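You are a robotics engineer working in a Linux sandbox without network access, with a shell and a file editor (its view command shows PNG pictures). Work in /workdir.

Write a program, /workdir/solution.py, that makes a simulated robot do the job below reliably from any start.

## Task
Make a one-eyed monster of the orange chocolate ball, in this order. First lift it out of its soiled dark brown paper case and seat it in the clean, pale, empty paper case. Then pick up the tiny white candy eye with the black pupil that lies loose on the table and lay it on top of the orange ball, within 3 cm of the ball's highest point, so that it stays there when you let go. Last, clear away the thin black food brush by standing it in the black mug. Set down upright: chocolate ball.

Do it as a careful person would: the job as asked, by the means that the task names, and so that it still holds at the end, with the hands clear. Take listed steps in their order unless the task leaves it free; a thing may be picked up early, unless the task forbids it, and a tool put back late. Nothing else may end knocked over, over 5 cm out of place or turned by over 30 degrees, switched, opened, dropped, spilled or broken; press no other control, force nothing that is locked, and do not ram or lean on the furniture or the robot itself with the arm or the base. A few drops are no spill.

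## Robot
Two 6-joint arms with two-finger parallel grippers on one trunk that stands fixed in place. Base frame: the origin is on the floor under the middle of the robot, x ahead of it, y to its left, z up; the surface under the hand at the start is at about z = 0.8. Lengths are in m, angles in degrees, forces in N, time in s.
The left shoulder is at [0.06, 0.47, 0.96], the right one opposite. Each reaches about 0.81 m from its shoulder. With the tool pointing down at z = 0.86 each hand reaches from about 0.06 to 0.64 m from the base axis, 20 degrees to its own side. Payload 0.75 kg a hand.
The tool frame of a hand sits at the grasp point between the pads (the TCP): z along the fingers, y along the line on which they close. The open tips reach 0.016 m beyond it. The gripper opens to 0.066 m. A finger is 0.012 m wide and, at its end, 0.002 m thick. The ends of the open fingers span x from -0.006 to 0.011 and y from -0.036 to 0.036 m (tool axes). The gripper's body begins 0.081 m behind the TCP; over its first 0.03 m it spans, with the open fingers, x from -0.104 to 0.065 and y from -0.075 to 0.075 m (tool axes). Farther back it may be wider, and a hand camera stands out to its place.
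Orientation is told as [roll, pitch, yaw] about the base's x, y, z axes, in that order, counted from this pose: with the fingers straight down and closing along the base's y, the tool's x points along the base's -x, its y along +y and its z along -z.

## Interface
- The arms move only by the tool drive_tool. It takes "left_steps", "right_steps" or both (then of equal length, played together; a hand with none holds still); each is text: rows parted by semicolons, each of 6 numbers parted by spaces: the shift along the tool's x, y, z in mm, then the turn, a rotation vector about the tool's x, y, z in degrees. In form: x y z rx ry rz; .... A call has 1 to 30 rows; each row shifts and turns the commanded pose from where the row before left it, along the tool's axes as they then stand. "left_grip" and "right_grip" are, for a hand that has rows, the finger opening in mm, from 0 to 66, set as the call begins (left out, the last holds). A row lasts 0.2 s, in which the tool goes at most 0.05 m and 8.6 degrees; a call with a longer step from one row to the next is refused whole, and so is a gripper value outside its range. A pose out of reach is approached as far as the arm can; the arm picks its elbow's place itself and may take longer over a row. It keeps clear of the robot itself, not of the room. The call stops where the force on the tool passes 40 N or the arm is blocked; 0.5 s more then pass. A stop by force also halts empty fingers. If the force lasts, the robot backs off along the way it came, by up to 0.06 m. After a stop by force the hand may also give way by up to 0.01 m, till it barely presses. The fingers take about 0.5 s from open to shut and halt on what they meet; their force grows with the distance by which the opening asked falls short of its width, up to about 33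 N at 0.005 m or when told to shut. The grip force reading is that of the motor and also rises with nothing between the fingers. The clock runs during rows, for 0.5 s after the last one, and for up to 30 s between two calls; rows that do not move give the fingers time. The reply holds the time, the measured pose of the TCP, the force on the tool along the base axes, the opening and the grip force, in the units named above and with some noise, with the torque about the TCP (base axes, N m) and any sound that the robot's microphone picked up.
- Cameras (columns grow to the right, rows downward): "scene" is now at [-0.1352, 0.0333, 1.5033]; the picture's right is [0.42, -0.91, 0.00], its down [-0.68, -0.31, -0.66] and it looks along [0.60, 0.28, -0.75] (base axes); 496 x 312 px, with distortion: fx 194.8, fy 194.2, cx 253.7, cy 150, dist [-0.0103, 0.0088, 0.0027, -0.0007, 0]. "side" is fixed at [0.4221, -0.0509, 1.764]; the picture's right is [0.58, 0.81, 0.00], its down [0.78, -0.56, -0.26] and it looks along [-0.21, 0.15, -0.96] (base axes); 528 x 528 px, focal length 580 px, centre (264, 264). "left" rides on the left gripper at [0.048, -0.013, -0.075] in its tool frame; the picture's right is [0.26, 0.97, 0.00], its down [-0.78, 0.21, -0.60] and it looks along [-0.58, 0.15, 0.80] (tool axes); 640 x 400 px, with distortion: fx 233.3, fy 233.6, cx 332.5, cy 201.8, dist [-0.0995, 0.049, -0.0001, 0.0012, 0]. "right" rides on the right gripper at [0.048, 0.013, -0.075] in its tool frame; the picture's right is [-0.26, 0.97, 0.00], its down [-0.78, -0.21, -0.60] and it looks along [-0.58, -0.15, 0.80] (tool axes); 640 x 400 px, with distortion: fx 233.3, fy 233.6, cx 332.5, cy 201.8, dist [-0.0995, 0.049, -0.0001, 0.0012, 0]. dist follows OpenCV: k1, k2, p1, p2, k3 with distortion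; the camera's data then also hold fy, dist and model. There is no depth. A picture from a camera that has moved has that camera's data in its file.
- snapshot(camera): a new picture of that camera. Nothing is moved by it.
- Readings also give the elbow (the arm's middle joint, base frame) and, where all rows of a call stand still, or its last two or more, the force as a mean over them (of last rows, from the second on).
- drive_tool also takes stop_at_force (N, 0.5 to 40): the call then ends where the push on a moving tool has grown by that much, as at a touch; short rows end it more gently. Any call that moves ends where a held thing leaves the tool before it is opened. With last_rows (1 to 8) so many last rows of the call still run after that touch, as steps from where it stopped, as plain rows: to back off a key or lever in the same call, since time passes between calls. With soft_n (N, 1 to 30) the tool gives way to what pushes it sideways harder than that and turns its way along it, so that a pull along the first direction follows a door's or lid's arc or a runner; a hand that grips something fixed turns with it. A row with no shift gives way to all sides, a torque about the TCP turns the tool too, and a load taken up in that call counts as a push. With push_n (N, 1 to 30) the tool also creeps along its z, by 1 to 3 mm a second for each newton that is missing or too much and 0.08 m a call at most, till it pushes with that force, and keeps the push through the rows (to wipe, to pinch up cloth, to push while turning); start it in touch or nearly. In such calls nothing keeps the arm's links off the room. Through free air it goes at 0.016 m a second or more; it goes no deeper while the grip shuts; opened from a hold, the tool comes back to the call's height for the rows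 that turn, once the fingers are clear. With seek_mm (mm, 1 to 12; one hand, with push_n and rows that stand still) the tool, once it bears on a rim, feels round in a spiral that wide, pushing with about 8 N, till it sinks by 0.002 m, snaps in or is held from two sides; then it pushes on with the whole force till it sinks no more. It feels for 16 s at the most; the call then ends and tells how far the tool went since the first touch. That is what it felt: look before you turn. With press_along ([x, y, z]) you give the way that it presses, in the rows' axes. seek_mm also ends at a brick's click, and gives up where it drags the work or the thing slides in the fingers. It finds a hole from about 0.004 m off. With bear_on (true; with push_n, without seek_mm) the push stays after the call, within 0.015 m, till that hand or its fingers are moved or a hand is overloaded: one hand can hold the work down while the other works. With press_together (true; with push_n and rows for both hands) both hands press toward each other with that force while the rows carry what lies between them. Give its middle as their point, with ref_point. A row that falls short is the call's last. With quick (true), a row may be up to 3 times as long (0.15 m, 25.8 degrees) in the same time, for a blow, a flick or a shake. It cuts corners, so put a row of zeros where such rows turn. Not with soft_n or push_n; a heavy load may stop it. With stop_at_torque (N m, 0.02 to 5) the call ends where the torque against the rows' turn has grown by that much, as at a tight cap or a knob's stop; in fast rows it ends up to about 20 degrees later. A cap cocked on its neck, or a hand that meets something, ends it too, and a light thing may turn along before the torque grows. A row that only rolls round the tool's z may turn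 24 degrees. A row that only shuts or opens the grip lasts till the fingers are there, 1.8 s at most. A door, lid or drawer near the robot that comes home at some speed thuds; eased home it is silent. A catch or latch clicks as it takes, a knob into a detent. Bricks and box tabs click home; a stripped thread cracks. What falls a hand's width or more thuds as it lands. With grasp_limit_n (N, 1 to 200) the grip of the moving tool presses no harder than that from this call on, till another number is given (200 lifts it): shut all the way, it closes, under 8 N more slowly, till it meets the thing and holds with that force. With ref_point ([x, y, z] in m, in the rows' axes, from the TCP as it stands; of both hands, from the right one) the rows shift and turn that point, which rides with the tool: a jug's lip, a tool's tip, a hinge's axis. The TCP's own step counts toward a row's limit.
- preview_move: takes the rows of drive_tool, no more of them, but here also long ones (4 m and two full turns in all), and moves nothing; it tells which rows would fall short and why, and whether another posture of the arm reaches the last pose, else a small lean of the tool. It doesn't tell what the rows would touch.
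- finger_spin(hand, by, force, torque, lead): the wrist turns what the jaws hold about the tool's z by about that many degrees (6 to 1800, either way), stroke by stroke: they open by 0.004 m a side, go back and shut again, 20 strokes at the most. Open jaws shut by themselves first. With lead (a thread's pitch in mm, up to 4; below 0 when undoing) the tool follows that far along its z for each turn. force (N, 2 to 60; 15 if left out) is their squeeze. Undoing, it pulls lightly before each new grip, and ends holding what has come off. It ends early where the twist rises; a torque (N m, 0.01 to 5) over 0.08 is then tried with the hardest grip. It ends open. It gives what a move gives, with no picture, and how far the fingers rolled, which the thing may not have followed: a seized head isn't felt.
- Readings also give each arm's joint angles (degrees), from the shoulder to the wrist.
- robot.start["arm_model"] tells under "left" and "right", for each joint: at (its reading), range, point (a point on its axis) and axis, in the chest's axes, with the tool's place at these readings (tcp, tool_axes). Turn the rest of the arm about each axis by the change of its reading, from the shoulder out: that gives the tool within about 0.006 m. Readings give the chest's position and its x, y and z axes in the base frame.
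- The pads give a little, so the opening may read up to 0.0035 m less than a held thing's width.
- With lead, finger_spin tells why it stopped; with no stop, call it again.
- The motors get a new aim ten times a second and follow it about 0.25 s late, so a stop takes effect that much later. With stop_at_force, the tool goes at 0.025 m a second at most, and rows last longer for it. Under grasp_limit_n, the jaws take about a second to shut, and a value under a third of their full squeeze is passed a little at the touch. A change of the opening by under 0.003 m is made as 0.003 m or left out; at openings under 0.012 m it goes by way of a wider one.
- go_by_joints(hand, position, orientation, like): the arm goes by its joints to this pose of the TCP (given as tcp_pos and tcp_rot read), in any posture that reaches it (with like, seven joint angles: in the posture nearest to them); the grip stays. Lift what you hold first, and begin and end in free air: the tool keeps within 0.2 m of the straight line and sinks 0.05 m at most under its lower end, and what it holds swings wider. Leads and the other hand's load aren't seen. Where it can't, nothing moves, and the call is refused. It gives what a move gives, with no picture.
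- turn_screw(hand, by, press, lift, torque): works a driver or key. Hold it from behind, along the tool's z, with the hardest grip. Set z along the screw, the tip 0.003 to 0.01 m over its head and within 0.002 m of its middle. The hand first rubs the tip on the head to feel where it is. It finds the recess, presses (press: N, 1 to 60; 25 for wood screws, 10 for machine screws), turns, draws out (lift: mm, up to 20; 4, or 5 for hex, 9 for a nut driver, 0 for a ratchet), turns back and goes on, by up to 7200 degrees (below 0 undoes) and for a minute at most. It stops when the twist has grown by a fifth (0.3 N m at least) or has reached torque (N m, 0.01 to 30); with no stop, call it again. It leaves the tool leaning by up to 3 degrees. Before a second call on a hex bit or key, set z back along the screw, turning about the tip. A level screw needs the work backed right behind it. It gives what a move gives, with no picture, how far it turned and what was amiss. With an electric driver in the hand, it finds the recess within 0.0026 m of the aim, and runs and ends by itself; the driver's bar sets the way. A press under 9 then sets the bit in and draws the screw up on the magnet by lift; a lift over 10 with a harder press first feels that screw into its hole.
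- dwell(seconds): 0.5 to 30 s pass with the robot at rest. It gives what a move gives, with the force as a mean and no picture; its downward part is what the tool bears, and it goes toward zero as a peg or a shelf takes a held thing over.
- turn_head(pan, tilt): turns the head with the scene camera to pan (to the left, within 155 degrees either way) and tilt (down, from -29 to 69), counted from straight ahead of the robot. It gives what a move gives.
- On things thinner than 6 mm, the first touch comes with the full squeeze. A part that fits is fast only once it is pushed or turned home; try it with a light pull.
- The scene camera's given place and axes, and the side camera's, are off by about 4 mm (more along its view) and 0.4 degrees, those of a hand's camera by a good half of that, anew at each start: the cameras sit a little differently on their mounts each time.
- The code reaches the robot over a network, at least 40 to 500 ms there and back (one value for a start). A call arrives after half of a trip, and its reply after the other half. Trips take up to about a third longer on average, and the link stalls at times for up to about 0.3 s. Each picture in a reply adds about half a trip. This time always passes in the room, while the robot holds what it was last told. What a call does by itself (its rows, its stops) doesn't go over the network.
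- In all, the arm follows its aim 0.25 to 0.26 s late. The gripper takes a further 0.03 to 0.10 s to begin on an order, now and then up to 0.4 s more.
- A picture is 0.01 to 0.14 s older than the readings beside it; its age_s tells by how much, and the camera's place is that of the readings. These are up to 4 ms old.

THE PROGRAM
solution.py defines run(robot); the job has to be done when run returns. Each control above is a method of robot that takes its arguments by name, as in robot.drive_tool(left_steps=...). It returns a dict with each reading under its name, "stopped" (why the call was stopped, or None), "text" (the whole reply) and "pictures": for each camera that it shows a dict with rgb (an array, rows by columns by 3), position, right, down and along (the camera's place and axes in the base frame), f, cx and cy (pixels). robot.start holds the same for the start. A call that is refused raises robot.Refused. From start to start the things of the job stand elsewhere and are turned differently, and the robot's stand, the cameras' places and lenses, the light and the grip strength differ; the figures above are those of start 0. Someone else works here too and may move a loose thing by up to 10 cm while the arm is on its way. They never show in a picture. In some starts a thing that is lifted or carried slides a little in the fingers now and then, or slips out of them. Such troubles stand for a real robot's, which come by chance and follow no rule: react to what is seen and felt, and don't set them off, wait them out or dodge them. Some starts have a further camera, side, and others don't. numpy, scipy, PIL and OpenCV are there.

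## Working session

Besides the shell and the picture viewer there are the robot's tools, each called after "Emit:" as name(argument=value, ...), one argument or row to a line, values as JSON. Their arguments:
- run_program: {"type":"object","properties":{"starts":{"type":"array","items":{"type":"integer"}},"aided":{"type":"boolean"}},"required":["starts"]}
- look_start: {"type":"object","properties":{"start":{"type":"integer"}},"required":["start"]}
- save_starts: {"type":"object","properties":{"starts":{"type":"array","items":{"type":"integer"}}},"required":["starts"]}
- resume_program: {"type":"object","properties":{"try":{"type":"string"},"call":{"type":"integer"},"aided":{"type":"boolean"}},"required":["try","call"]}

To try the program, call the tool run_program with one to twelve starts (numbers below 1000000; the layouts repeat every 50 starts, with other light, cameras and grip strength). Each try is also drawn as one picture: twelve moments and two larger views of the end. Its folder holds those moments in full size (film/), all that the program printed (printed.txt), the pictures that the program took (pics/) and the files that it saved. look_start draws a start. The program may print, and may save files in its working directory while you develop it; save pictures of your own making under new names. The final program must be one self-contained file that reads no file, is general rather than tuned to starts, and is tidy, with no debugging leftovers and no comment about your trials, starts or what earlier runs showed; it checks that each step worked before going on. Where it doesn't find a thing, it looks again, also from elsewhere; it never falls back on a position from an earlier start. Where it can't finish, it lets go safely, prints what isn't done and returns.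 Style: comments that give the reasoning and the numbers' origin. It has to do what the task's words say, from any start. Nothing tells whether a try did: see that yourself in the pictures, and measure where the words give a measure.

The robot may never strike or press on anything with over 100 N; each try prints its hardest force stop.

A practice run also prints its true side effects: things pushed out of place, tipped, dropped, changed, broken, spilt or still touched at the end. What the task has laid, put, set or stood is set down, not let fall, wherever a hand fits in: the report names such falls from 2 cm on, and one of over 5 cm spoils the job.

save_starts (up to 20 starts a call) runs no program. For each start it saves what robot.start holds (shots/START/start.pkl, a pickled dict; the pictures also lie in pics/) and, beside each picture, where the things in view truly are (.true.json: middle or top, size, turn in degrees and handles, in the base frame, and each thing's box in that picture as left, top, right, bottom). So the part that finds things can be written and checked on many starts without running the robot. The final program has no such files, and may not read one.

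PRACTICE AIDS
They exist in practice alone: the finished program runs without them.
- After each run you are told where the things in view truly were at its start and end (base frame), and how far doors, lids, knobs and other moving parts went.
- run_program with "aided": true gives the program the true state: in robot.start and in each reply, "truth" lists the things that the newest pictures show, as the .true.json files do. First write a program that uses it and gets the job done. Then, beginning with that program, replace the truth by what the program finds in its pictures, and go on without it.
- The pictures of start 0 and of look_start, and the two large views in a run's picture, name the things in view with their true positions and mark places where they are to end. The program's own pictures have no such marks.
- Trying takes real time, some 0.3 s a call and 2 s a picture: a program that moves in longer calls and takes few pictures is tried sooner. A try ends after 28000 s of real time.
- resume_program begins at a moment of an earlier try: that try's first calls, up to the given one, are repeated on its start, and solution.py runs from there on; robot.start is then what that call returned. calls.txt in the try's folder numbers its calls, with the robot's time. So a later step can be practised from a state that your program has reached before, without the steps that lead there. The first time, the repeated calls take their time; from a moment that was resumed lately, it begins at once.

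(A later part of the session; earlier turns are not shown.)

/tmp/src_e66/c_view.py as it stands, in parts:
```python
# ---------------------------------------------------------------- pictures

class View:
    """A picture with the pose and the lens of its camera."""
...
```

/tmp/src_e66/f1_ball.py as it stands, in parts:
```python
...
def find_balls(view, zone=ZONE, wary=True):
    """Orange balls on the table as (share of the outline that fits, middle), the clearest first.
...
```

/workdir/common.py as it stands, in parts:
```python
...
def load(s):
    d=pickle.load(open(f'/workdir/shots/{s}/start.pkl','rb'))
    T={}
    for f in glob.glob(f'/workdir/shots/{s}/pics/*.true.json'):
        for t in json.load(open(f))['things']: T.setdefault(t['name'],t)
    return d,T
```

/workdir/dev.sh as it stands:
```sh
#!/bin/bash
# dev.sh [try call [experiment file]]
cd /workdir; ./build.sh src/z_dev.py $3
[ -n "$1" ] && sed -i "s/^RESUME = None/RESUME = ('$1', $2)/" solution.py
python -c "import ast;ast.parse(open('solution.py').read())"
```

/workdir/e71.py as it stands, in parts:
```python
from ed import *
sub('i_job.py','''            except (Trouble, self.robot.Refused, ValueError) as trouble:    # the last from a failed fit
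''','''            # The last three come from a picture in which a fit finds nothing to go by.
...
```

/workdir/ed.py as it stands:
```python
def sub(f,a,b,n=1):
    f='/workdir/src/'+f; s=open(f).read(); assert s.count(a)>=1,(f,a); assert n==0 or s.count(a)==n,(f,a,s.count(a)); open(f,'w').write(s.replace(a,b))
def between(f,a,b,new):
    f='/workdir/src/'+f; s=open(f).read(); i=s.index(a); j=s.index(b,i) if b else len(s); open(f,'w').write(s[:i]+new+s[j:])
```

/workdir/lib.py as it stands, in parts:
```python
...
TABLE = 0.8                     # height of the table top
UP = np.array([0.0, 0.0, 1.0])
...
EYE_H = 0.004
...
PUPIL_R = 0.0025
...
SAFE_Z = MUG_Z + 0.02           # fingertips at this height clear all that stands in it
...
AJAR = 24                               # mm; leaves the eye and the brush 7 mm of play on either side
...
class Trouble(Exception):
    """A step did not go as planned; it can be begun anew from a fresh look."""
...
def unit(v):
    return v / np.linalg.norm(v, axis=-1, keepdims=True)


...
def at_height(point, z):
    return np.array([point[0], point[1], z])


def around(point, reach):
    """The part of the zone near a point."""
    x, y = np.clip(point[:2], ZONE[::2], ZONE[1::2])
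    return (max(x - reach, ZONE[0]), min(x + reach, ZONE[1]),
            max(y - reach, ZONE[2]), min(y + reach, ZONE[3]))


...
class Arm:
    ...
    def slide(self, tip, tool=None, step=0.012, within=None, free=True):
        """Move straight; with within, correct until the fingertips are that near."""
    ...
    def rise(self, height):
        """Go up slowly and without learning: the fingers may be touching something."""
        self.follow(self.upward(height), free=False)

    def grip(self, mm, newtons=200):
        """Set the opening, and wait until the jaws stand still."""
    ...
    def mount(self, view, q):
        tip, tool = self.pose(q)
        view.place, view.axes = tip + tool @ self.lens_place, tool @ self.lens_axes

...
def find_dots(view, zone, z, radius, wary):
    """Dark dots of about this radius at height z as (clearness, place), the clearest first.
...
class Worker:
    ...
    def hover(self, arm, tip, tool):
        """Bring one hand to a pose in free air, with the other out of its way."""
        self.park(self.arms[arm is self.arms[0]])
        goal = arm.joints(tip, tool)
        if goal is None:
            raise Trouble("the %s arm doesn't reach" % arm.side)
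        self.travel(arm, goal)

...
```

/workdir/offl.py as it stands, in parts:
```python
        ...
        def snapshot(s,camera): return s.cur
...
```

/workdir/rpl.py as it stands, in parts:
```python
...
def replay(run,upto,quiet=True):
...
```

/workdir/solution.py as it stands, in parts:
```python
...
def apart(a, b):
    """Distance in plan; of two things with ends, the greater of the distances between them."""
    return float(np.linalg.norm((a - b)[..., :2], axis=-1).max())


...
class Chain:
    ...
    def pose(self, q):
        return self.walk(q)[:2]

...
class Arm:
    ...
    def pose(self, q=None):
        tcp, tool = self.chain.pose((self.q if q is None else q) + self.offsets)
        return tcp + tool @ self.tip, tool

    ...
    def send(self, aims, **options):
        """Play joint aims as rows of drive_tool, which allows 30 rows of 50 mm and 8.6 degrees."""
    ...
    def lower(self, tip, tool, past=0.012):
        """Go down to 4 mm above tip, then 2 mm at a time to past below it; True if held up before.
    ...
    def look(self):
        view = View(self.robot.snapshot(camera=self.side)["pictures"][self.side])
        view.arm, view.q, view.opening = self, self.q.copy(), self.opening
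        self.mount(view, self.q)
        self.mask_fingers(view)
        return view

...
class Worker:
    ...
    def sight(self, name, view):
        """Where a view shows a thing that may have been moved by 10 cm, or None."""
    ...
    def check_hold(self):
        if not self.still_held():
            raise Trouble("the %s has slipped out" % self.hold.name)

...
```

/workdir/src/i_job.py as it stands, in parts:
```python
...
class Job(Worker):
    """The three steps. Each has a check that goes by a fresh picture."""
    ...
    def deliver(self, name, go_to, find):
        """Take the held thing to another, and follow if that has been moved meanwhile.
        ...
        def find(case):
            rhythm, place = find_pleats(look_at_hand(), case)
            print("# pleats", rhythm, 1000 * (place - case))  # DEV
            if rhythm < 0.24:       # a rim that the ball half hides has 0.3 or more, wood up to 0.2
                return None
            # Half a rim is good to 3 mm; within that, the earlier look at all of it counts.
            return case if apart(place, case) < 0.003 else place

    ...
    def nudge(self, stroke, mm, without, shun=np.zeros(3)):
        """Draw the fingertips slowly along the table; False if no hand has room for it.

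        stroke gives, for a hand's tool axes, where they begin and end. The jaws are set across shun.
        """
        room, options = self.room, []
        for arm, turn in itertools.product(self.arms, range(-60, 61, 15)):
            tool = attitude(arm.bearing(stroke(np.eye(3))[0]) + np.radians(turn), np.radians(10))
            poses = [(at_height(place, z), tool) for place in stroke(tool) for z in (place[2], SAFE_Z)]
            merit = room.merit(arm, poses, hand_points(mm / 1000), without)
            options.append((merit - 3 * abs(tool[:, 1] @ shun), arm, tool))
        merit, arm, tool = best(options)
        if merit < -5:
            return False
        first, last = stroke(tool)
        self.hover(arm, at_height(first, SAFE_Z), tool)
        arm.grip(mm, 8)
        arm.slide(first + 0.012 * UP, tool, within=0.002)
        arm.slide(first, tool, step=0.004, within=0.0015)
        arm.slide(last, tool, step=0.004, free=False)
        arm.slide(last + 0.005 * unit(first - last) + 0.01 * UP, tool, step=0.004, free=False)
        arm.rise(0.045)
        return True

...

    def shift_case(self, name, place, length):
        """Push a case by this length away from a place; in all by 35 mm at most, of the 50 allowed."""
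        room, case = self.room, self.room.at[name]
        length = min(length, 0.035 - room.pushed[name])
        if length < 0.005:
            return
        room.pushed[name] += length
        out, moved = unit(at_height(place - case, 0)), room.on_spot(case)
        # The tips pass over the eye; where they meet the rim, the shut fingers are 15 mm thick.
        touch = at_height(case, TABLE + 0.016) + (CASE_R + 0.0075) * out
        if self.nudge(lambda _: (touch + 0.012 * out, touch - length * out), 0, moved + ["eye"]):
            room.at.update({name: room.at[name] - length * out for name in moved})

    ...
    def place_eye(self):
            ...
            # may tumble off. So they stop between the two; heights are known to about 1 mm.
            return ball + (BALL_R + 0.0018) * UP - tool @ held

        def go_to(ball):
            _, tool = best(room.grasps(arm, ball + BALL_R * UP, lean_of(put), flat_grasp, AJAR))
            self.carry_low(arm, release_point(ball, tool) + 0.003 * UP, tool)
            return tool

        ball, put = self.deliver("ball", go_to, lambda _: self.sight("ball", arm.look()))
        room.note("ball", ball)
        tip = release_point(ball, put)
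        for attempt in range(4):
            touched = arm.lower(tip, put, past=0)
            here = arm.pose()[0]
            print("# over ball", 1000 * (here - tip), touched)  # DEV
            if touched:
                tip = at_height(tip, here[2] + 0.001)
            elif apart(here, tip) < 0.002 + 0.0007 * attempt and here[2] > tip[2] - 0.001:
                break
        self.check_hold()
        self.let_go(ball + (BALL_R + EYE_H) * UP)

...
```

```bash
cd /workdir && cat > e72.py <<'EOF'
from ed import *
sub('i_job.py', "stroke gives, for a hand's tool axes, where they begin and end. The jaws are set across shun.",
    "stroke gives, for a hand's tool axes, the places that they pass. The jaws are set across shun.")
between('i_job.py', "        first, last = stroke(tool)\n", "    def shift_case", '''        places = stroke(tool)
        self.hover(arm, at_height(places[0], SAFE_Z), tool)
        arm.grip(mm, 8)
        arm.slide(places[0] + 0.012 * UP, tool, within=0.002)
        arm.slide(places[0], tool, step=0.004, within=0.0015)
        for place in [*places[1:], places[-1] + 0.005 * unit(places[-2] - places[-1]) + 0.01 * UP]:
            arm.slide(place, tool, step=0.004, free=False)
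        arm.rise(0.045)
        return True

    def topple_eye(self, blot):
        """Take a new blot for the eye on its edge, and push it over with the pads, 8 mm up.

        It leans to one side, and pushed from there it only slides; so the pads go to and fro.
        Along its plane it only rolls; the next push then goes across the way that it has rolled.
        """
        room = self.room
        rolled = at_height(blot - room.knots[-1], 0) if room.knots else np.zeros(3)
        shun = unit(rolled) if 0 < np.linalg.norm(rolled) < 0.06 else np.zeros(3)
        room.knots.append(blot)     # if it doesn't move, it is something else
        first = at_height(blot, TABLE + 0.008)
        # It has 20 mm of play between the pads, so the way back pushes it by 6 mm.
        for away in (blot - room.at["ball"], room.at["ball"] - blot):
            if self.nudge(lambda tool: first + np.outer(np.copysign([0, 0.032, 0.006], tool[:, 1] @ away),
                                                        tool[:, 1]), AJAR, (), shun):
                room.lost["eye"] = blot
                raise Trouble("the eye may have stood on its edge")

''')
EOF
cat ed.py; python e72.py && sed -n 246,292p src/i_job.py && ./dev.sh 035_start116 127
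```

```text
def sub(f,a,b,n=1):
    f='/workdir/src/'+f; s=open(f).read(); assert s.count(a)>=1,(f,a); assert n==0 or s.count(a)==n,(f,a,s.count(a)); open(f,'w').write(s.replace(a,b))
def between(f,a,b,new):
    f='/workdir/src/'+f; s=open(f).read(); i=s.index(a); j=s.index(b,i) if b else len(s); open(f,'w').write(s[:i]+new+s[j:])
    def nudge(self, stroke, mm, without, shun=np.zeros(3)):
        """Draw the fingertips slowly along the table; False if no hand has room for it.

        stroke gives, for a hand's tool axes, the places that they pass. The jaws are set across shun.
        """
        room, options = self.room, []
        for arm, turn in itertools.product(self.arms, range(-60, 61, 15)):
            tool = attitude(arm.bearing(stroke(np.eye(3))[0]) + np.radians(turn), np.radians(10))
            poses = [(at_height(place, z), tool) for place in stroke(tool) for z in (place[2], SAFE_Z)]
            merit = room.merit(arm, poses, hand_points(mm / 1000), without)
            options.append((merit - 3 * abs(tool[:, 1] @ shun), arm, tool))
        merit, arm, tool = best(options)
        if merit < -5:
            return False
        places = stroke(tool)
        self.hover(arm, at_height(places[0], SAFE_Z), tool)
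        arm.grip(mm, 8)
        arm.slide(places[0] + 0.012 * UP, tool, within=0.002)
        arm.slide(places[0], tool, step=0.004, within=0.0015)
        for place in [*places[1:], places[-1] + 0.005 * unit(places[-2] - places[-1]) + 0.01 * UP]:
            arm.slide(place, tool, step=0.004, free=False)
        arm.rise(0.045)
        return True

    def topple_eye(self, blot):
        """Take a new blot for the eye on its edge, and push it over with the pads, 8 mm up.

        It leans to one side, and pushed from there it only slides; so the pads go to and fro.
        Along its plane it only rolls; the next push then goes across the way that it has rolled.
        """
        room = self.room
        rolled = at_height(blot - room.knots[-1], 0) if room.knots else np.zeros(3)
        shun = unit(rolled) if 0 < np.linalg.norm(rolled) < 0.06 else np.zeros(3)
        room.knots.append(blot)     # if it doesn't move, it is something else
        first = at_height(blot, TABLE + 0.008)
        # It has 20 mm of play between the pads, so the way back pushes it by 6 mm.
        for away in (blot - room.at["ball"], room.at["ball"] - blot):
            if self.nudge(lambda tool: first + np.outer(np.copysign([0, 0.032, 0.006], tool[:, 1] @ away),
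                                                        tool[:, 1]), AJAR, (), shun):
                room.lost["eye"] = blot
                raise Trouble("the eye may have stood on its edge")

    def shift_case(self, name, place, length):
        """Push a case by this length away from a place; in all by 35 mm at most, of the 50 allowed."""
        room, case = self.room, self.room.at[name]
        length = min(length, 0.035 - room.pushed[name])
        if length < 0.005:
```

Emit:
resume_program(
  try="035_start116",
  call=127,
)

```text
start 116: the program ran to its end; ended at 864 s after 243 calls; force stops 0; side effects: none; picture: runs/040_start116/film.png
truly, at the start (base frame, m): chocolate bomb middle [0.43, -0.04, 0.833], turned -90.0 degrees; paper case middle [0.415, 0.142, 0.814], turned -89.0 degrees; candy eye middle [0.32, -0.005, 0.802], turned -95.0 degrees; food brush middle [0.314, 0.122, 0.803], turned -64.0 degrees; mug middle [0.413, 0.336, 0.847], turned -56.0 degrees; soiled paper case middle [0.43, -0.04, 0.814], turned -90.0 degrees; skeleton hand ornament middle [0.648, 0.268, 0.821], turned -90.0 degrees
truly, at the end (base frame, m): chocolate bomb middle [0.404, 0.113, 0.833], turned -81.0 degrees; paper case middle [0.405, 0.113, 0.814], turned -92.0 degrees; candy eye middle [0.4, 0.091, 0.806], turned -71.0 degrees; food brush middle [0.314, 0.122, 0.803], turned -64.0 degrees; mug middle [0.413, 0.336, 0.847], turned -56.0 degrees; round piping nozzle middle [0.522, -0.344, 0.814], turned -4.0 degrees; round-tip piping bag middle [0.519, -0.438, 0.82]; grass piping nozzle middle [0.601, -0.344, 0.814], turned -177.0 degrees; soiled paper case middle [0.433, -0.072, 0.814], turned -93.0 degrees; grass-tip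 piping bag middle [0.602, -0.438, 0.821]; candle remote middle [0.58, 0.62, 0.807], turned -90.0 degrees; left table drawer middle [0.471, 0.42, 0.683], slid to 0.0 (shut 0.0, open 0.36); right table drawer middle [0.471, -0.22, 0.683], slid to 0.0 (shut 0.0, open 0.36)
truly, parts that move: right table drawer slides from 0 (shut) to 360 (open) mm: 0 at the start, 0 to 0 on the way, 0 at the end; left table drawer slides from 0 (shut) to 360 (open) mm: 0 at the start, 0 to 0 on the way, 0 at the end; remote off button slides from 0 (shut) to 2 (open) mm: -0 at the start, -0 to -0 on the way, -0 at the end; remote on button slides from 0 (shut) to 2 (open) mm: -0 at the start, -0 to -0 on the way, -0 at the end; string lights switch slides from -12 (shut) to 0 (open) mm: -0 at the start, -0 to -0 on the way, -0 at the end
138 Trouble: the eye may have stood on its edge
156 Trouble: the eye may have stood on its edge
177 Trouble: the eye may have stood on its edge
196 Trouble: the eye may have stood on its edge
366 Giving up: the eye is nowhere to be seen
369 Not done: laying the eye on the ball; standing the brush in the mug
```

```bash
cd /workdir && grep -v "# touch\|blots \[\]" runs/040_start116/out.txt | sed -n '/^127 /,$p' | cut -c1-150 | head -70
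```

```text
127 # blots [(np.float64(0.3189236521720886), array([299.98, 182.33]))]
138 Trouble: the eye may have stood on its edge
143 # blots [(np.float64(0.2537921071052551), array([310.18, 206.69]))]
145 # blots [(np.float64(0.19867640733718872), array([309.72, 206.62]))]
147 # blots [(np.float64(0.18392375111579895), array([308.66, 204.66]))]
156 Trouble: the eye may have stood on its edge
161 # blots [(np.float64(0.2751452326774597), array([285.6 , 201.31]))]
163 # blots [(np.float64(0.15122534334659576), array([284.45, 201.18]))]
167 # blots [(np.float64(0.1690605729818344), array([285.5 , 201.35]))]
177 Trouble: the eye may have stood on its edge
182 # blots [(np.float64(0.3515830338001251), array([288.9 , 222.31]))]
184 # blots [(np.float64(0.21025356650352478), array([288.17, 222.6 ]))]
186 # blots [(np.float64(0.14979372918605804), array([287.54, 219.76]))]
196 Trouble: the eye may have stood on its edge
203 # search eye [np.float32(0.23009655), array([270.6, 215.4, 804. ])]
207 # plan eye left 14.999999999999998 1.193932741118436 15 0
209 # sight ball [array([0.21, 0.2 , 0.12]), array([0.2 , 0.21, 0.14]), array([0.2 , 0.21, 0.14])]
210 # sight mug [array([ 0., -1.,  0.])]
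210 # mug contrast 0.8265760019569866
212 # sight ball [array([-0.08, -0.06,  0.39]), array([-0.08, -0.06,  0.39]), array([-0.09, -0.04,  0.4 ])]
214 # sight eye [array([ 0. , -0.6,  0. ])]
215 # sight mug []
215 # mug contrast nan
217 # sight eye [array([-3.24,  6.22, -0.  ])]
225 # eye miss [ 0.07 -0.94 -0.02] 801.4061036848866 [np.float64(0.16797485947608948), np.float64(0.1844911277294159)]
227 # grip eye 0.0095 6.3
227 # low route 11
229 # sight ball [array([0.18, 0.44, 0.21]), array([0.18, 0.44, 0.22]), array([0.19, 0.44, 0.19])]
233 # over ball [ 0.34 -0.2   0.02] False
237 # sight ball [array([0.14, 0.41, 2.14]), array([0.14, 0.4 , 2.12]), array([0.14, 0.47, 2.4 ])]
237 # eye on ball 0.03320414 [-9.84 -6.01 34.11]
239 # sight ball [array([-0.52, -0.2 ,  0.16]), array([-0.5 , -0.24,  0.03]), array([-0.53, -0.17,  0.26])]
239 # eye on ball 0.024493724 [-10.78  -6.97  33.63]
241 # sight ball [array([ 0.19, -0.81, -2.77]), array([ 0.19, -0.81, -2.77]), array([ 0.19, -0.81, -2.78])]
241 # eye on ball 0.020349115 [ 6.08 -2.07 35.42]
268 # search eye [np.float32(0.24152821), array([617. , 130.6, 804. ])]
313 # blots [(np.float64(0.15072530508041382), array([502.31,  -2.25]))]
317 # blots [(np.float64(0.24532049894332886), array([505.57, 102.21]))]
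338 # search eye [np.float32(0.20904802), array([617., 133., 804.])]
354 # search eye [np.float32(0.18792535), array([614.6, 130.6, 804. ])]
366 Giving up: the eye is nowhere to be seen
369 Not done: laying the eye on the ball; standing the brush in the mug
```

```bash
cd /workdir && cat > x7.py <<'EOF'


def EXP(job):
    arm = job.hold.arm
    def truth(tag):
        r = job.robot.snapshot(camera=arm.side)
        T = {t['name']: t for t in r.get('truth', []) if t['centre'][0] < 0.6}
        print(tag, 1000*arm.pose()[0], arm.opening, [(np.round(1000*np.array(T[k]['centre']),1).tolist(), T[k].get('tilt')) for k in ('candy eye', 'chocolate bomb') if k in T])
    print(1000*job.room.at['ball'], 1000*arm.load, arm.pose()[1][:, 1])
    truth('held')
    arm.send([arm.aim], **{arm.side + "_grip": 24, "grasp_limit_n": 200})
    truth('open')
    arm.send([arm.aim])
    truth('open')
    arm.rise(0.045)
    truth('risen')
EOF
./dev.sh 035_start116 86 x7.py; tail -1 solution.py
```

```text
    truth('risen')
```

Emit:
resume_program(
  try="035_start116",
  call=86,
  aided=true,
)

```text
start 116: the program ran to its end; ended at 198 s after 7 calls; force stops 0; side effects: none; picture: runs/041_start116/film.png
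truly, at the start (base frame, m): chocolate bomb middle [0.43, -0.04, 0.833], turned -90.0 degrees; paper case middle [0.415, 0.142, 0.814], turned -89.0 degrees; candy eye middle [0.32, -0.005, 0.802], turned -95.0 degrees; food brush middle [0.314, 0.122, 0.803], turned -64.0 degrees; mug middle [0.413, 0.336, 0.847], turned -56.0 degrees; soiled paper case middle [0.43, -0.04, 0.814], turned -90.0 degrees; skeleton hand ornament middle [0.648, 0.268, 0.821], turned -90.0 degrees
truly, at the end (base frame, m): chocolate bomb middle [0.415, 0.144, 0.833], turned -79.0 degrees; paper case middle [0.415, 0.142, 0.814], turned -90.0 degrees; candy eye middle [0.409, 0.147, 0.866], turned -77.0 degrees; food brush middle [0.314, 0.122, 0.803], turned -64.0 degrees; mug middle [0.413, 0.336, 0.847], turned -56.0 degrees; soiled paper case middle [0.43, -0.04, 0.814], turned -90.0 degrees; chocolate bomb with eyes middle [0.661, 0.103, 0.833], turned -90.0 degrees; paper case of the bomb with eyes middle [0.662, 0.1, 0.815], turned -70.0 degrees; skeleton hand ornament middle [0.648, 0.268, 0.821], turned -90.0 degrees; small bowl middle [0.717, 0.044, 0.82], turned -90.0 degrees; round piping nozzle middle [0.522, -0.344, 0.814], turned -4.0 degrees; round-tip piping bag middle [0.519, -0.438, 0.82]; string lights middle [0.761, 0.128, 0.81]; left table drawer middle [0.471, 0.42, 0.683], slid to 0.0 (shut 0.0, open 0.36); lace cloth middle [0.786, 0.13, 0.8], its own corners [[0.488, 0.53, 0.8], [0.488, -0.27, 0.8], [1.085, -0.27, 0.8], [1.085, 0.53, 0.8]], 100% lying open; grass piping nozzle middle [0.601, -0.344, 0.814], turned -177.0 degrees
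truly, parts that move: right table drawer slides from 0 (shut) to 360 (open) mm: 0 at the start, 0 to 0 on the way, 0 at the end; left table drawer slides from 0 (shut) to 360 (open) mm: 0 at the start, 0 to 0 on the way, 0 at the end
 86 [413.71 144.46 834.82] [[ 4.96 -0.   -0.01]] [0.67 0.74 0.  ]
 87 held [415.49 140.95 869.97] 0.0095 [([410.0, 146.0, 867.0], 1), ([415.0, 144.0, 833.0], 0)]
 89 open [414.83 141.34 866.68] 0.0244 [([409.0, 147.0, 866.0], 13), ([415.0, 144.0, 833.0], 0)]
 91 open [414.72 141.35 866.48] 0.0244 [([409.0, 147.0, 866.0], 13), ([415.0, 144.0, 833.0], 0)]
 93 risen [415.71 141.24 911.59] 0.0244 [([409.0, 147.0, 866.0], 13), ([415.0, 144.0, 833.0], 0)]
```

```bash
cd /workdir && cat sm.py; ls runs/035_start116; cat runs/035_start116/printed.txt | tail -5 | cut -c1-200; cat rpl.py; cat t75.py | head -30
```

```text
# sm.py BATCH : compact verdicts from the logged truth
import sys,glob,pickle,re,numpy as np
for d in sorted(glob.glob('runs/%s_start*'%sys.argv[1]),key=lambda d:int(d.split('start')[1])):
    start,log=pickle.load(open(d+'/log.pkl','rb')); T={}; holds=[]; t0=None
    for name,kw,r in [('s',{},start)]+log:
        if not isinstance(r,dict): continue
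        T.update({t["name"]:t for t in r.get("truth",[]) if t["centre"][0]<0.7})
        g=kw.get('left_grip',kw.get('right_grip'))
        if g==0 and t0 is None: t0=r['t']
        elif g and t0: holds.append(round(r['t']-t0)); t0=None
    out=open(d+'/out.txt').read(); s=''
    if 'chocolate bomb' in T:
        c=lambda n:np.array(T[n]['centre'])*1000
        s='ball %.0f tilt %.0f eye %.0f z%.0f tilt %.0f brush z%.0f'%(np.linalg.norm((c('chocolate bomb')-c('paper case'))[:2]),T['chocolate bomb']['tilt'],np.linalg.norm((c('chocolate bomb')-c('candy eye'))[:2]),c('candy eye')[2],T['candy eye']['tilt'],c('food brush')[2])
    print(d[9:],s,'holds',holds,'slide',[m for m in re.findall(r'in hand \[\s*\S+\s+\S+\s+([-\d.]+)',out)],'order',re.findall(r'plan brush \w+ \S+ (\S+)',out),'dark',[x[:4] for x in re.findall(r'in mug (\S+)',out)])
calls.txt
film
film.png
log.pkl
out.txt
pics
printed.txt
solution.py
137 Trouble: the eye may have stood on its edge
158 Trouble: the eye may have stood on its edge
279 Giving up: the eye is nowhere to be seen
282 Not done: laying the eye on the ball; standing the brush in the mug

# replay a logged run offline with lib.py; replay(run, upto) returns the Job as it stood after call upto
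import pickle,sys,io,contextlib,lib
from lib import *
class Stop(BaseException): pass
def replay(run,upto,quiet=True):
    start,log=pickle.load(open('/workdir/runs/%s/log.pkl'%run,'rb')); k=[0]; J=[]
    class R:
        class Refused(Exception): pass
        def __getattr__(s,name):
            def call(**kw):
                if k[0]>=upto: raise Stop
                assert log[k[0]][0]==name,(k[0],name,log[k[0]][0]); k[0]+=1; return log[k[0]-1][2]
            return call
    R.start=start
    init=Worker.__init__
    def i2(self,r): init(self,r); J.append(self)
    Worker.__init__=i2
    try:
        with contextlib.redirect_stdout(io.StringIO() if quiet else sys.stdout): lib.run(R())
    except Stop: pass
    Worker.__init__=init
    return J[0]
np.set_printoptions(precision=1,suppress=True,linewidth=200)
import pickle,glob,numpy as np,re,sys,os
C=pickle.load(open('rel.pkl','rb')) if os.path.exists('rel.pkl') else {}
for d in sorted(glob.glob('runs/0*_start*')):
    if d in C or int(d[5:8])<15 or not os.path.exists(d+'/log.pkl'): continue
    start,log=pickle.load(open(d+'/log.pkl','rb')); C[d]=[]; T={}; prev=None
    for n,(name,kw,r) in enumerate(log):
        if not isinstance(r,dict): continue
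        old=dict(T); T.update({t['name']:t for t in r.get('truth',[]) if t['centre'][0]<0.62})
        s='left' if 'left_steps' in kw else 'right'
        if kw.get(s+'_grip')==24 and prev and 0.007<prev[s+'_opening']<0.012 and prev[s+'_tcp_pos'][2]>0.86 and 'candy eye' in old:
            e0,b=np.array(old['candy eye']['centre']),np.array(old['chocolate bomb']['centre'])
            T2=dict(T)
            for j in (1,2):
                if n+j<len(log) and isinstance(log[n+j][2],dict): T2.update({t['name']:t for t in log[n+j][2].get('truth',[]) if t['centre'][0]<0.62})
            e1=np.array(T2['candy eye']['centre'])
            C[d].append((n+1,1000*np.linalg.norm((e0-b)[:2]),1000*(np.linalg.norm(e0-b)-0.0342),old['candy eye']['tilt'],1000*prev[s+'_opening'],prev[s+'_finger_force'],-prev[s+'_tcp_rot'][1],1000*np.linalg.norm(e1-e0),e1[2]>0.86))
        if 'left_opening' in r: prev=r
pickle.dump(C,open('rel.pkl','wb'))
R=[(d[5:].replace('start',''),)+x for d,v in C.items() for x in v if int(d[5:8])>=int(sys.argv[1])]
print(len(R),'releases')
for r in R:
    if not r[-1] or r[-2]>6: print('%s %d off %.0f gap %.1f tilt %d w %.1f F %.0f lean %.0f moved %.0f %s'%r)
A=np.array([r[2:] for r in R if r[-1]],float)
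print('ok: gap',np.sort(A[:,1]).round().astype(int)); print('w',np.sort(A[:,3]).round(1))
```

```bash
cd /workdir && cat > t87.py <<'EOF'
import pickle,glob,numpy as np,re,sys,os
C=pickle.load(open('rel2.pkl','rb')) if os.path.exists('rel2.pkl') else {}
def vec(s): return np.array([float(x) for x in s.split()])
for d in sorted(glob.glob('runs/0*_start*')):
    if d in C or int(d[5:8])<22 or not os.path.exists(d+'/log.pkl') or not os.path.exists(d+'/out.txt'): continue
    start,log=pickle.load(open(d+'/log.pkl','rb')); C[d]=[]; prev=None
    out=open(d+'/out.txt').read()
    over={int(m[0]):(vec(m[1]),m[2]=='True') for m in re.findall(r'(\d+) # over ball \[(.*?)\] (\w+)',out)}
    seen=[(int(m[0]),float(m[1]),vec(m[2])) for m in re.findall(r'(\d+) # eye on ball (\S+) \[(.*?)\]',out)]
    for n,(name,kw,r) in enumerate(log):
        if not isinstance(r,dict): continue
        s='left' if 'left_steps' in kw else 'right'
        if kw.get(s+'_grip')==24 and prev and 0.007<prev[s+'_opening']<0.012 and prev[s+'_tcp_pos'][2]>0.86 and n in over:
            after=[x for x in seen if n<x[0]<n+12]
            if not after: continue
            b=max(after,key=lambda x:x[1])
            yaw=np.radians(prev[s+'_tcp_rot'][2]); ax=np.array([[np.cos(yaw),np.sin(yaw)],[-np.sin(yaw),np.cos(yaw)]])
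            shift=1000*(np.array(r[s+'_tcp_pos'])-prev[s+'_tcp_pos'])
            C[d].append((n+1,s[0],b[1]>0.13,*(ax@b[2][:2]),*(ax@over[n][0][:2]),over[n][0][2],any(over[k][1] for k in over if n-14<k<=n),*(ax@shift[:2]),shift[2],1000*prev[s+'_opening'],-prev[s+'_tcp_rot'][1],np.degrees(yaw)))
        if 'left_opening' in r: prev=r
pickle.dump(C,open('rel2.pkl','wb'))
R=[(d[5:].replace('start',''),)+x for d,v in C.items() for x in v if int(d[5:8])>=int(sys.argv[1])]
R=list({(r[0].split('_')[1],r[1],round(r[6],2)):r for r in R}.values())
print(len(R),'releases')
F='%s %d %s ok %d eye %.0f %.0f miss %.1f %.1f %.1f touch %d shift %.1f %.1f %.1f w %.1f lean %.0f yaw %.0f'
for r in R:
    if not r[3] or np.hypot(r[4],r[5])>7 or r[12]<-2: print(F%r)
A=np.array([r[3:] for r in R if r[3]],float); np.set_printoptions(precision=1,suppress=True,linewidth=150)
print(A.mean(0)); print(A.std(0)); print(np.percentile(A[:,9],[5,25,50,75,95]))
EOF
timeout 500 python t87.py 22
```

```text
83 releases
028_55 94 l ok 0 eye 4 -1 miss -2.1 -0.9 0.3 touch 0 shift 0.3 -0.7 0.2 w 9.6 lean 13 yaw -45
028_8 144 r ok 1 eye -4 1 miss -1.6 0.5 -1.0 touch 0 shift -0.9 -0.7 -2.8 w 9.3 lean 15 yaw 66
030_31 91 r ok 0 eye -15 4 miss -0.1 0.6 -0.9 touch 0 shift 0.2 0.6 0.8 w 9.0 lean 29 yaw 57
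030_51 123 l ok 0 eye -3 -11 miss -0.7 2.4 0.3 touch 0 shift -0.6 -0.0 -1.9 w 8.5 lean 19 yaw -48
030_80 94 l ok 1 eye 3 0 miss 0.7 0.2 0.2 touch 0 shift -0.6 0.5 -2.1 w 8.6 lean 13 yaw -49
031_1 277 l ok 1 eye -1 1 miss -1.5 0.5 0.4 touch 0 shift -0.4 0.7 -2.5 w 8.8 lean 15 yaw -18
032_70 105 r ok 1 eye -7 1 miss -2.7 0.4 0.5 touch 0 shift 0.6 -0.1 -0.1 w 9.6 lean 17 yaw 52
033_85 85 l ok 1 eye -1 0 miss 0.6 -0.0 -0.3 touch 0 shift -0.8 0.3 -2.6 w 9.4 lean 6 yaw -42
034_101 245 l ok 0 eye 7 -15 miss -1.1 -0.7 0.1 touch 1 shift -0.1 -0.1 -0.4 w 9.4 lean 9 yaw -46
034_101 329 l ok 1 eye 2 1 miss -0.8 0.8 0.2 touch 0 shift -1.9 0.5 -4.2 w 9.4 lean 20 yaw -26
034_103 96 l ok 1 eye -1 -2 miss -0.7 -0.7 -0.4 touch 0 shift -0.7 -0.3 -2.9 w 9.7 lean 16 yaw -53
034_111 146 l ok 0 eye -5 -10 miss -0.1 -1.7 0.1 touch 0 shift -0.1 0.3 -0.8 w 9.5 lean 9 yaw -33
034_111 189 l ok 1 eye 2 -1 miss 1.2 0.2 -0.1 touch 0 shift -0.4 -0.5 -2.2 w 9.9 lean 10 yaw -43
040_116 87 l ok 0 eye -4 -12 miss -1.2 -1.4 0.5 touch 0 shift -0.1 -0.1 -0.1 w 9.5 lean 11 yaw -43
035_118 217 r ok 1 eye -1 1 miss -0.5 0.9 -0.2 touch 0 shift -0.3 -0.5 -2.7 w 9.9 lean 18 yaw 54
040_116 234 l ok 0 eye 3 -11 miss 0.3 0.3 0.0 touch 0 shift 0.0 0.0 -0.2 w 9.7 lean 15 yaw -74
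[  1.   -0.4  -0.1  -0.1   0.   -0.1   0.1  -0.2   0.   -0.9   9.3  14.6 -21.8]
[ 0.   2.3  1.6  1.1  0.7  0.7  0.2  0.4  0.4  0.9  0.3  6.7 43.6]
[-2.6 -1.3 -0.6 -0.2  0.1]
```

```bash
cd /workdir && ./build.sh lib && cat src/f1_ball.py src/c_view.py | head -170; cat > t88.py <<'EOF'
from rpl import *
job=replay('035_start116',83)
arm=job.hold.arm
start,log=pickle.load(open('/workdir/runs/035_start116/log.pkl','rb'))
view=View(log[82][2]['pictures'][arm.side]); view.arm,view.q,view.opening=arm,arm.q.copy(),arm.opening; arm.mount(view,arm.q)
tip,tool=arm.pose(); held=arm.load[0]; base=tip+tool@held
print('base',1000*base,'ball',1000*job.room.at['ball'])
for s,p in find_dots(view,around(base,0.02),base[2]+EYE_H,PUPIL_R,False)[:3]: print(s,1000*(p-base),1000*(p-base)@tool)
print([ (s,1000*p) for s,p in find_balls(view,around(base,0.03))[:1]])
print(1000*view.place)
EOF
timeout 550 python t88.py
```

```text
# ---------------------------------------------------------------- finding the ball

def orange(rgb, share=0.47):
    """The ball's colour: the wood has over half as much green as red, and twice this much blue."""
    red, green, blue = np.moveaxis(rgb, -1, 0)
    return (green < share * red) & (blue < 0.16 * red) & (red > 70)


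def fit_ball(view, way):
    """Fit a sphere to the outline near where way (from the camera) puts it.

    Returns the corrected way and the share of the whole outline that was seen and fits.
    """
    turns = np.linspace(0, 2 * np.pi, 120, endpoint=False)
    for slack in (0.3, 0.12, 0.05):
        axis, size = unit(way), np.arcsin(min(BALL_R / np.linalg.norm(way), 0.7))
        first = unit(np.cross(axis, view.axes[:, 1]))
        out = np.outer(np.cos(turns), first) + np.outer(np.sin(turns), np.cross(axis, first))
        reach = slack * size * view.f + 5       # px; an edge is up to 5 px wide
        angles = size + np.arange(-reach, reach, 0.25) / view.f
        points = view.place + np.cos(angles)[:, None] * axis + np.sin(angles)[:, None] * out[:, None]
        profiles = view.sample(view.rgb, points)
        redness = profiles @ [1.0, -1.0, -1.0]
        drop = (redness[:, :-20] - redness[:, 20:]) * orange(profiles[:, :-20])
        starts = drop.argmax(1)
        edges = angles[0] + 0.25 * half_way(profiles, starts, 20) / view.f
        rays = np.cos(edges)[:, None] * axis + np.sin(edges)[:, None] * out
        rays = rays[(drop.max(1) > 25) & view.shows(view.place + rays)]
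        if len(rays) < 20:
            return way, 0.0

        def misses(way):
            size = np.arcsin(min(BALL_R / np.linalg.norm(way), 0.7))
            return (np.arccos(np.clip(rays @ unit(way), -1, 1)) - size) * view.f

        way = least_squares(misses, way, loss="cauchy", f_scale=0.5, x_scale=0.001).x
    return way, np.sum(np.abs(misses(way)) < 0.8) / len(turns)


def ball_guesses(view):
    """Ways from the camera to where balls would fill the widest orange patches.

    A brown thing behind the ball may merge with it, so a narrower range of hues is tried too.
    """
    for share in (0.47, 0.37):
        mask = (orange(blur(view.rgb, 0.7), share) * view.free).astype(np.uint8)
        outlines = cv2.findContours(cv2.morphologyEx(mask, cv2.MORPH_OPEN, disc(2)), cv2.RETR_EXTERNAL,
                                    cv2.CHAIN_APPROX_NONE)[0]
        for outline in sorted(outlines, key=cv2.contourArea)[-3:]:
            patch = cv2.fillPoly(np.zeros_like(mask), [outline], 1)     # with its highlights
            if patch.sum() > 80:
                rays = view.rays(np.argwhere(patch)[::3, ::-1])
                axis = unit(rays.mean(0))
                # A disc's radius is the root of twice its mean squared distance from the middle.
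                size = np.sqrt(2 * np.mean(np.arccos(np.clip(rays @ axis, -1, 1)) ** 2))
                yield axis * BALL_R / np.sin(size)


def find_balls(view, zone=ZONE, wary=True):
    """Orange balls on the table as (share of the outline that fits, middle), the clearest first.

    Where a ball is expected, wary is false and a fifth will do: fingers and shadow may hide the rest.
    """
    balls = []
    guesses = [np.array([np.mean(zone[:2]), np.mean(zone[2:]), BALL_Z]) - view.place]
    for guess in guesses + list(ball_guesses(view)):
        way, share = fit_ball(view, guess)
        middle, far = view.place + way, np.linalg.norm(way)
        # The size tells the distance to a tenth; from afar the known height tells it better.
        if share > (0.35 if wary else 0.2) and abs(middle[2] - BALL_Z) < 0.1 * far:
            if far > 0.22:
                middle = view.place + way * (BALL_Z - view.place[2]) / way[2]
            if in_zone(middle, zone):
                balls.append((share, middle))
    return sorted(balls, key=lambda ball: -ball[0])


def find_foot(view, ball):
    """(clearness, direction from the ball's middle) of a foot that faces the camera within 55 degrees.

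    The foot is as orange as the rest, so only its faint edge shows, now lighter and now darker.
    """
    skin = view.outline(ball, BALL_R) * view.free * orange(blur(view.rgb, 0.7))
    skin = cv2.erode(skin, disc(4))
    down, across = (slope - blur(slope, 3, skin) for slope in np.gradient(blur(np.log(view.grey), 0.8)))
    slope = (across + 1j * down) * skin
    # Squared, a slope keeps its direction but not its sign; the grain stays under 0.008 a pixel.
    edges = blur((slope ** 2).real, 1) + 1j * blur((slope ** 2).imag, 1)
    edges /= blur(np.abs(slope) ** 2, 1) + 0.008 ** 2
    toward = unit(view.place - ball)
    facing = rot(np.arccos(toward[2]) * unit(np.cross(UP, toward)))
    axes = facing @ tilts(np.radians(55))
    rims = view.pixels(ball + (BALL_R * UP + FOOT_R * circle(36)) @ axes.transpose(0, 2, 1))
    along = (np.roll(rims, 1, 1) - np.roll(rims, -1, 1)) @ [1, 1j]
    votes = -(sample(edges, rims) * np.conj(along) / along).real
    return best(zip(votes.mean(1), axes[..., 2]))


# ---------------------------------------------------------------- pictures

class View:
    """A picture with the pose and the lens of its camera."""

    def __init__(self, picture):
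        self.rgb = picture["rgb"].astype(np.float32)
        self.place = np.array(picture["position"], float)
        self.axes = np.column_stack([picture["right"], picture["down"], picture["along"]])
        self.f = picture["f"]
        self.lens = np.array([[self.f, 0, picture["cx"]],
                              [0, picture.get("fy", self.f), picture["cy"]], [0, 0, 1]])
        self.dist = np.array(picture.get("dist", np.zeros(5)), float)
        self.free = np.ones(self.rgb.shape[:2], np.uint8)   # 0 where the own fingers hide the room
        self.grey = self.rgb[..., 0] + self.rgb[..., 1] + 10    # the warm light has little blue

    def pixels(self, points):
        """Where points appear; those behind the camera or far off its axis go off the picture."""
        local = (np.asarray(points) - self.place) @ self.axes
        depth = np.maximum(local[..., 2], 1e-6)
        x, y = np.clip(local[..., 0] / depth, -4, 4), np.clip(local[..., 1] / depth, -4, 4)
        k1, k2, p1, p2, k3 = self.dist
        rr = x * x + y * y
        gain = np.where(rr < 4, 1 + rr * (k1 + rr * (k2 + rr * k3)), 9.0)
        u = x * gain + 2 * p1 * x * y + p2 * (rr + 2 * x * x)
        v = y * gain + p1 * (rr + 2 * y * y) + 2 * p2 * x * y
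        return np.stack([self.lens[0, 0] * u + self.lens[0, 2],
                         self.lens[1, 1] * v + self.lens[1, 2]], -1)

    def rays(self, pixels):
        flat = cv2.undistortPointsIter(np.asarray(pixels, float).reshape(-1, 1, 2), self.lens,
                                       self.dist, None, None, (cv2.TERM_CRITERIA_COUNT, 20, 0))
        return unit(np.column_stack([flat[:, 0], np.ones(len(flat))]) @ self.axes.T)

    def on_level(self, pixels, z):
        rays = self.rays(pixels)
        return self.place + rays * (z - self.place[2]) / np.minimum(rays[:, 2:], -1e-3)

    def sample(self, image, points):
        return sample(image, self.pixels(points))

    def shows(self, points):
        pixels = self.pixels(points)
        return map_coordinates(self.free, [pixels[..., 1], pixels[..., 0]], order=0, cval=0) > 0

    def seen(self, image, points):
        """The image at those of the points that show; not a number if none does."""
        values, shown = self.sample(image, points), self.shows(points)
        return values[shown] if shown.any() else values * np.nan

    def plan(self, image, grid):
        """The image as seen from straight above on a grid of points, and where it is valid."""
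        pixels = self.pixels(grid).astype(np.float32)
        return (cv2.remap(image, pixels, None, cv2.INTER_LINEAR, borderMode=cv2.BORDER_REPLICATE),
                cv2.remap(self.free, pixels, None, cv2.INTER_NEAREST) > 0)

    def outline(self, middle, radius):
        """A mask of the pixels that a ball covers."""
        way = middle - self.place
        first = unit(np.cross(way, self.axes[:, 1]))
        out = circle(40)[:, :2] @ [first, unit(np.cross(way, first))]
        size = np.tan(np.arcsin(min(radius / np.linalg.norm(way), 0.9)))
        corners = np.round(self.pixels(self.place + unit(way) + size * out)).astype(np.int32)
        return cv2.fillPoly(np.zeros_like(self.free), [corners], 1)

    def hide(self, middle, radius):
        """Blank out a ball, and 3 px round it."""
        self.free[cv2.dilate(self.outline(middle, radius), disc(3)) > 0] = 0

    def wood(self, image=None):
        """The light of the bare table, which fills at least a quarter of any picture of it."""
        return np.percentile((self.grey if image is None else image)[self.free > 0], 80)
base [418.  144.7 872.6] ball [413.7 144.5 834.8]
0.3927770256996155 [-0.9  2.   4. ] [ 1.2  0.9 -4.3]
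0.14905007183551788 [-6.3  9.   4. ] [ 9.9  2.3 -5.8]
[(np.float64(0.6666666666666666), array([413.7, 144.4, 834.5]))]
[368.4 175.4 960.2]
```

```bash
cd /workdir && timeout 500 python t75.py 15; ls runs | cut -c1-3 | uniq -c | tr '\n' ' '; df -h /workdir | tail -1
```

```text
121 releases
019_11 85 off 31 gap 18.2 tilt 10 w 8.9 F 12 lean 0 moved 74 False
019_2 90 off 27 gap 16.0 tilt 4 w 9.3 F 9 lean 24 moved 93 False
019_2 123 off 61 gap 40.5 tilt 174 w 9.5 F 12 lean 20 moved 74 False
019_6 107 off 28 gap 13.6 tilt 17 w 9.2 F 13 lean 24 moved 80 False
019_6 137 off 42 gap 24.5 tilt 7 w 9.0 F 14 lean 14 moved 98 False
019_6 170 off 59 gap 38.3 tilt 4 w 9.4 F 10 lean 6 moved 73 False
019_9 89 off 59 gap 38.5 tilt 8 w 9.2 F 14 lean -0 moved 73 False
019_9 297 off 59 gap 36.9 tilt 167 w 9.6 F 12 lean 40 moved 104 False
019_9 532 off 42 gap 25.8 tilt 12 w 9.2 F 13 lean 18 moved 74 False
020_11 90 off 28 gap 14.3 tilt 3 w 9.2 F 17 lean 10 moved 854 False
020_2 112 off 24 gap 13.4 tilt 1 w 8.9 F 8 lean 19 moved 74 False
020_2 472 off 30 gap 16.8 tilt 1 w 8.7 F 13 lean 20 moved 84 False
020_6 133 off 43 gap 25.7 tilt 4 w 9.5 F 8 lean 8 moved 107 False
020_6 290 off 56 gap 34.3 tilt 179 w 10.0 F 5 lean 8 moved 71 False
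020_6 553 off 29 gap 16.8 tilt 179 w 9.9 F 6 lean 8 moved 101 False
020_6 593 off 27 gap 14.9 tilt 1 w 9.2 F 10 lean 13 moved 178 False
020_9 88 off 47 gap 28.7 tilt 1 w 9.2 F 12 lean 9 moved 73 False
020_9 169 off 39 gap 21.7 tilt 0 w 8.9 F 6 lean 32 moved 72 False
020_9 517 off 1 gap 3.8 tilt 168 w 9.2 F 14 lean 35 moved 124 False
021_10 89 off 45 gap 28.9 tilt 3 w 9.6 F 9 lean 11 moved 75 False
021_10 130 off 44 gap 28.3 tilt 3 w 9.5 F 8 lean 11 moved 80 False
021_2 87 off 23 gap 11.8 tilt 2 w 9.5 F 8 lean 20 moved 79 False
021_2 246 off 53 gap 29.0 tilt 2 w 9.5 F 6 lean 9 moved 66 False
021_2 300 off 43 gap 24.4 tilt 179 w 9.6 F 10 lean 34 moved 98 False
021_6 88 off 52 gap 32.2 tilt 0 w 9.2 F 12 lean 8 moved 72 False
021_6 121 off 32 gap 16.4 tilt 0 w 9.2 F 8 lean 23 moved 108 False
021_6 209 off 52 gap 31.8 tilt 180 w 9.7 F 11 lean 8 moved 71 False
021_6 249 off 24 gap 16.0 tilt 180 w 9.5 F 16 lean 31 moved 84 False
021_9 86 off 52 gap 31.8 tilt 0 w 9.6 F 10 lean 9 moved 71 False
021_9 125 off 24 gap 13.3 tilt 1 w 9.6 F 8 lean 28 moved 99 False
021_9 162 off 48 gap 27.4 tilt 1 w 9.2 F 14 lean 8 moved 70 False
021_9 216 off 59 gap 36.4 tilt 2 w 9.2 F 13 lean 32 moved 70 False
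021_9 257 off 4 gap 4.1 tilt 179 w 9.6 F 14 lean 8 moved 101 False
022_23 155 off 1 gap 3.8 tilt 162 w 9.3 F 12 lean 45 moved 70 False
022_30 85 off 3 gap 3.9 tilt 0 w 9.0 F 11 lean 12 moved 90 False
025_35 109 off 1 gap 4.8 tilt 1 w 9.2 F 11 lean 6 moved 8 True
025_36 96 off 2 gap 5.8 tilt 6 w 9.2 F 18 lean 11 moved 6 True
026_13 112 off 2 gap 4.9 tilt 1 w 9.5 F 11 lean 18 moved 104 False
026_73 149 off 3 gap 1.9 tilt 2 w 8.7 F 11 lean 26 moved 54 False
028_55 94 off 4 gap 3.0 tilt 8 w 9.6 F 14 lean 13 moved 117 False
030_31 91 off 1 gap -0.2 tilt 5 w 9.0 F 8 lean 29 moved 123 False
030_51 123 off 76 gap 47.5 tilt 0 w 8.5 F 0 lean 19 moved 0 False
ok: gap [0 0 0 0 1 1 1 1 1 1 1 1 1 1 1 1 1 1 1 1 1 1 1 1 1 1 1 1 1 1 1 2 2 2 2 2 2
 2 2 2 2 2 2 2 2 2 2 2 2 2 2 2 2 2 2 2 2 2 2 2 2 3 3 3 3 3 3 3 3 4 4 4 4 4
 4 4 4 5 5 5 6]
w [ 8.6  8.6  8.7  8.7  8.7  8.7  8.7  8.8  8.8  8.8  8.9  8.9  8.9  9.
  9.   9.   9.   9.   9.   9.   9.   9.   9.   9.   9.   9.1  9.1  9.1
  9.1  9.1  9.1  9.2  9.2  9.2  9.2  9.2  9.2  9.2  9.2  9.2  9.2  9.2
  9.2  9.2  9.2  9.2  9.2  9.3  9.3  9.3  9.3  9.3  9.4  9.4  9.4  9.4
  9.4  9.5  9.5  9.5  9.5  9.5  9.5  9.5  9.6  9.6  9.6  9.6  9.6  9.6
  9.6  9.7  9.7  9.7  9.7  9.8  9.8  9.9  9.9  9.9 10. ]
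      1 003       1 004       4 005       4 006       1 007       2 008       1 009       2 010       1 011       3 012       4 013       1 014       8 015      10 016       4 017       4 018       4 019       4 020       4 021      12 022       5 023       6 024      10 025       8 026      10 027      12 028       1 029      10 030       6 031      12 032      12 033      12 034      12 035       1 036       1 037       1 038       1 039       1 040       1 041 /dev/vda        252G   15G   67G  19% /
```

```bash
cd /workdir && cp -r src /tmp/src_e72 && cat > e73.py <<'EOF'
from ed import *
sub('i_job.py', '''        ball, put = self.deliver("ball", go_to, lambda _: self.sight("ball", arm.look()))
''', '''        def find(_):
            """The ball's place. The same picture shows how far the jaws have shifted the eye."""
            view, (tip, tool) = arm.look(), arm.pose()
            base = tip + tool @ held
            for clearness, pupil in find_dots(view, around(base, 0.014), base[2] + EYE_H, PUPIL_R, False)[:1]:
                print("# pupil", clearness, 1000 * (pupil - base) @ tool, 1000 * at_height(pupil - base, 0))  # DEV
                if clearness > 0.25 and apart(pupil, base) < 0.004:
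                    held[:] += at_height(pupil - base, 0) @ tool * [1, 0, 1] * SHIFT_ON
            return self.sight("ball", view)

        ball, put = self.deliver("ball", go_to, find)
''')
sub('i_job.py', '''        for attempt in range(4):
            touched = arm.lower(tip, put, past=0)
            here = arm.pose()[0]
            print("# over ball", 1000 * (here - tip), touched)  # DEV
            if touched:
                tip = at_height(tip, here[2] + 0.001)
            elif apart(here, tip) < 0.002 + 0.0007 * attempt and here[2] > tip[2] - 0.001:
                break
        self.check_hold()
''', '''        for variant in (0, 1):
          if variant:
            felt = arm.lower(tip, put, past=0.005)
            print("# felt", felt, 1000 * (arm.pose()[0] - tip))
            probe(self, arm, held, ball, 'T')
            if felt:
                tip = at_height(tip, arm.pose()[0][2] + 0.0012)
          for attempt in range(4):
            touched = arm.lower(tip, put, past=0)
            here = arm.pose()[0]
            print("# over ball", 1000 * (here - tip), touched)  # DEV
            if touched:
                tip = at_height(tip, here[2] + 0.001)
            elif apart(here, tip) < 0.002 + 0.0007 * attempt and here[2] > tip[2] - 0.001:
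                break
          probe(self, arm, held, ball, 'AB'[variant])
        self.check_hold()
''')
EOF
python e73.py; cat > x8.py <<'EOF'


SHIFT_ON = 0
def probe(job, arm, held, ball, tag):
    r = job.robot.snapshot(camera=arm.side)
    T = {t['name']: t for t in r.get('truth', []) if t['centre'][0] < 0.6}
    tip, tool = arm.pose()
    if 'candy eye' in T and 'chocolate bomb' in T:
        e, b = (np.array(T[k]['centre']) for k in ('candy eye', 'chocolate bomb'))
        print('# probe', tag, ' '.join('%.2f' % v for v in np.r_[1000 * (e - b), T['candy eye']['tilt'], T['chocolate bomb']['tilt'], 1000 * (tip + tool @ held - ball), tool[:2, 1], 1000 * ball[2], 1000 * arm.opening]))
_on = Job.eye_is_on_ball
def _on2(self):
    fresh = 'eye' in self.room.at and self.room.at['eye'][2] > 0.85
    ok = _on(self)
    if fresh:
        print('placed', ok); raise Done
    return ok
Job.eye_is_on_ball = _on2
EOF
./build.sh src/z_dev.py x8.py; python -c "import ast;ast.parse(open('/workdir/solution.py').read())"; grep -n "RESUME = " solution.py
```

```text
2151:RESUME = None
```

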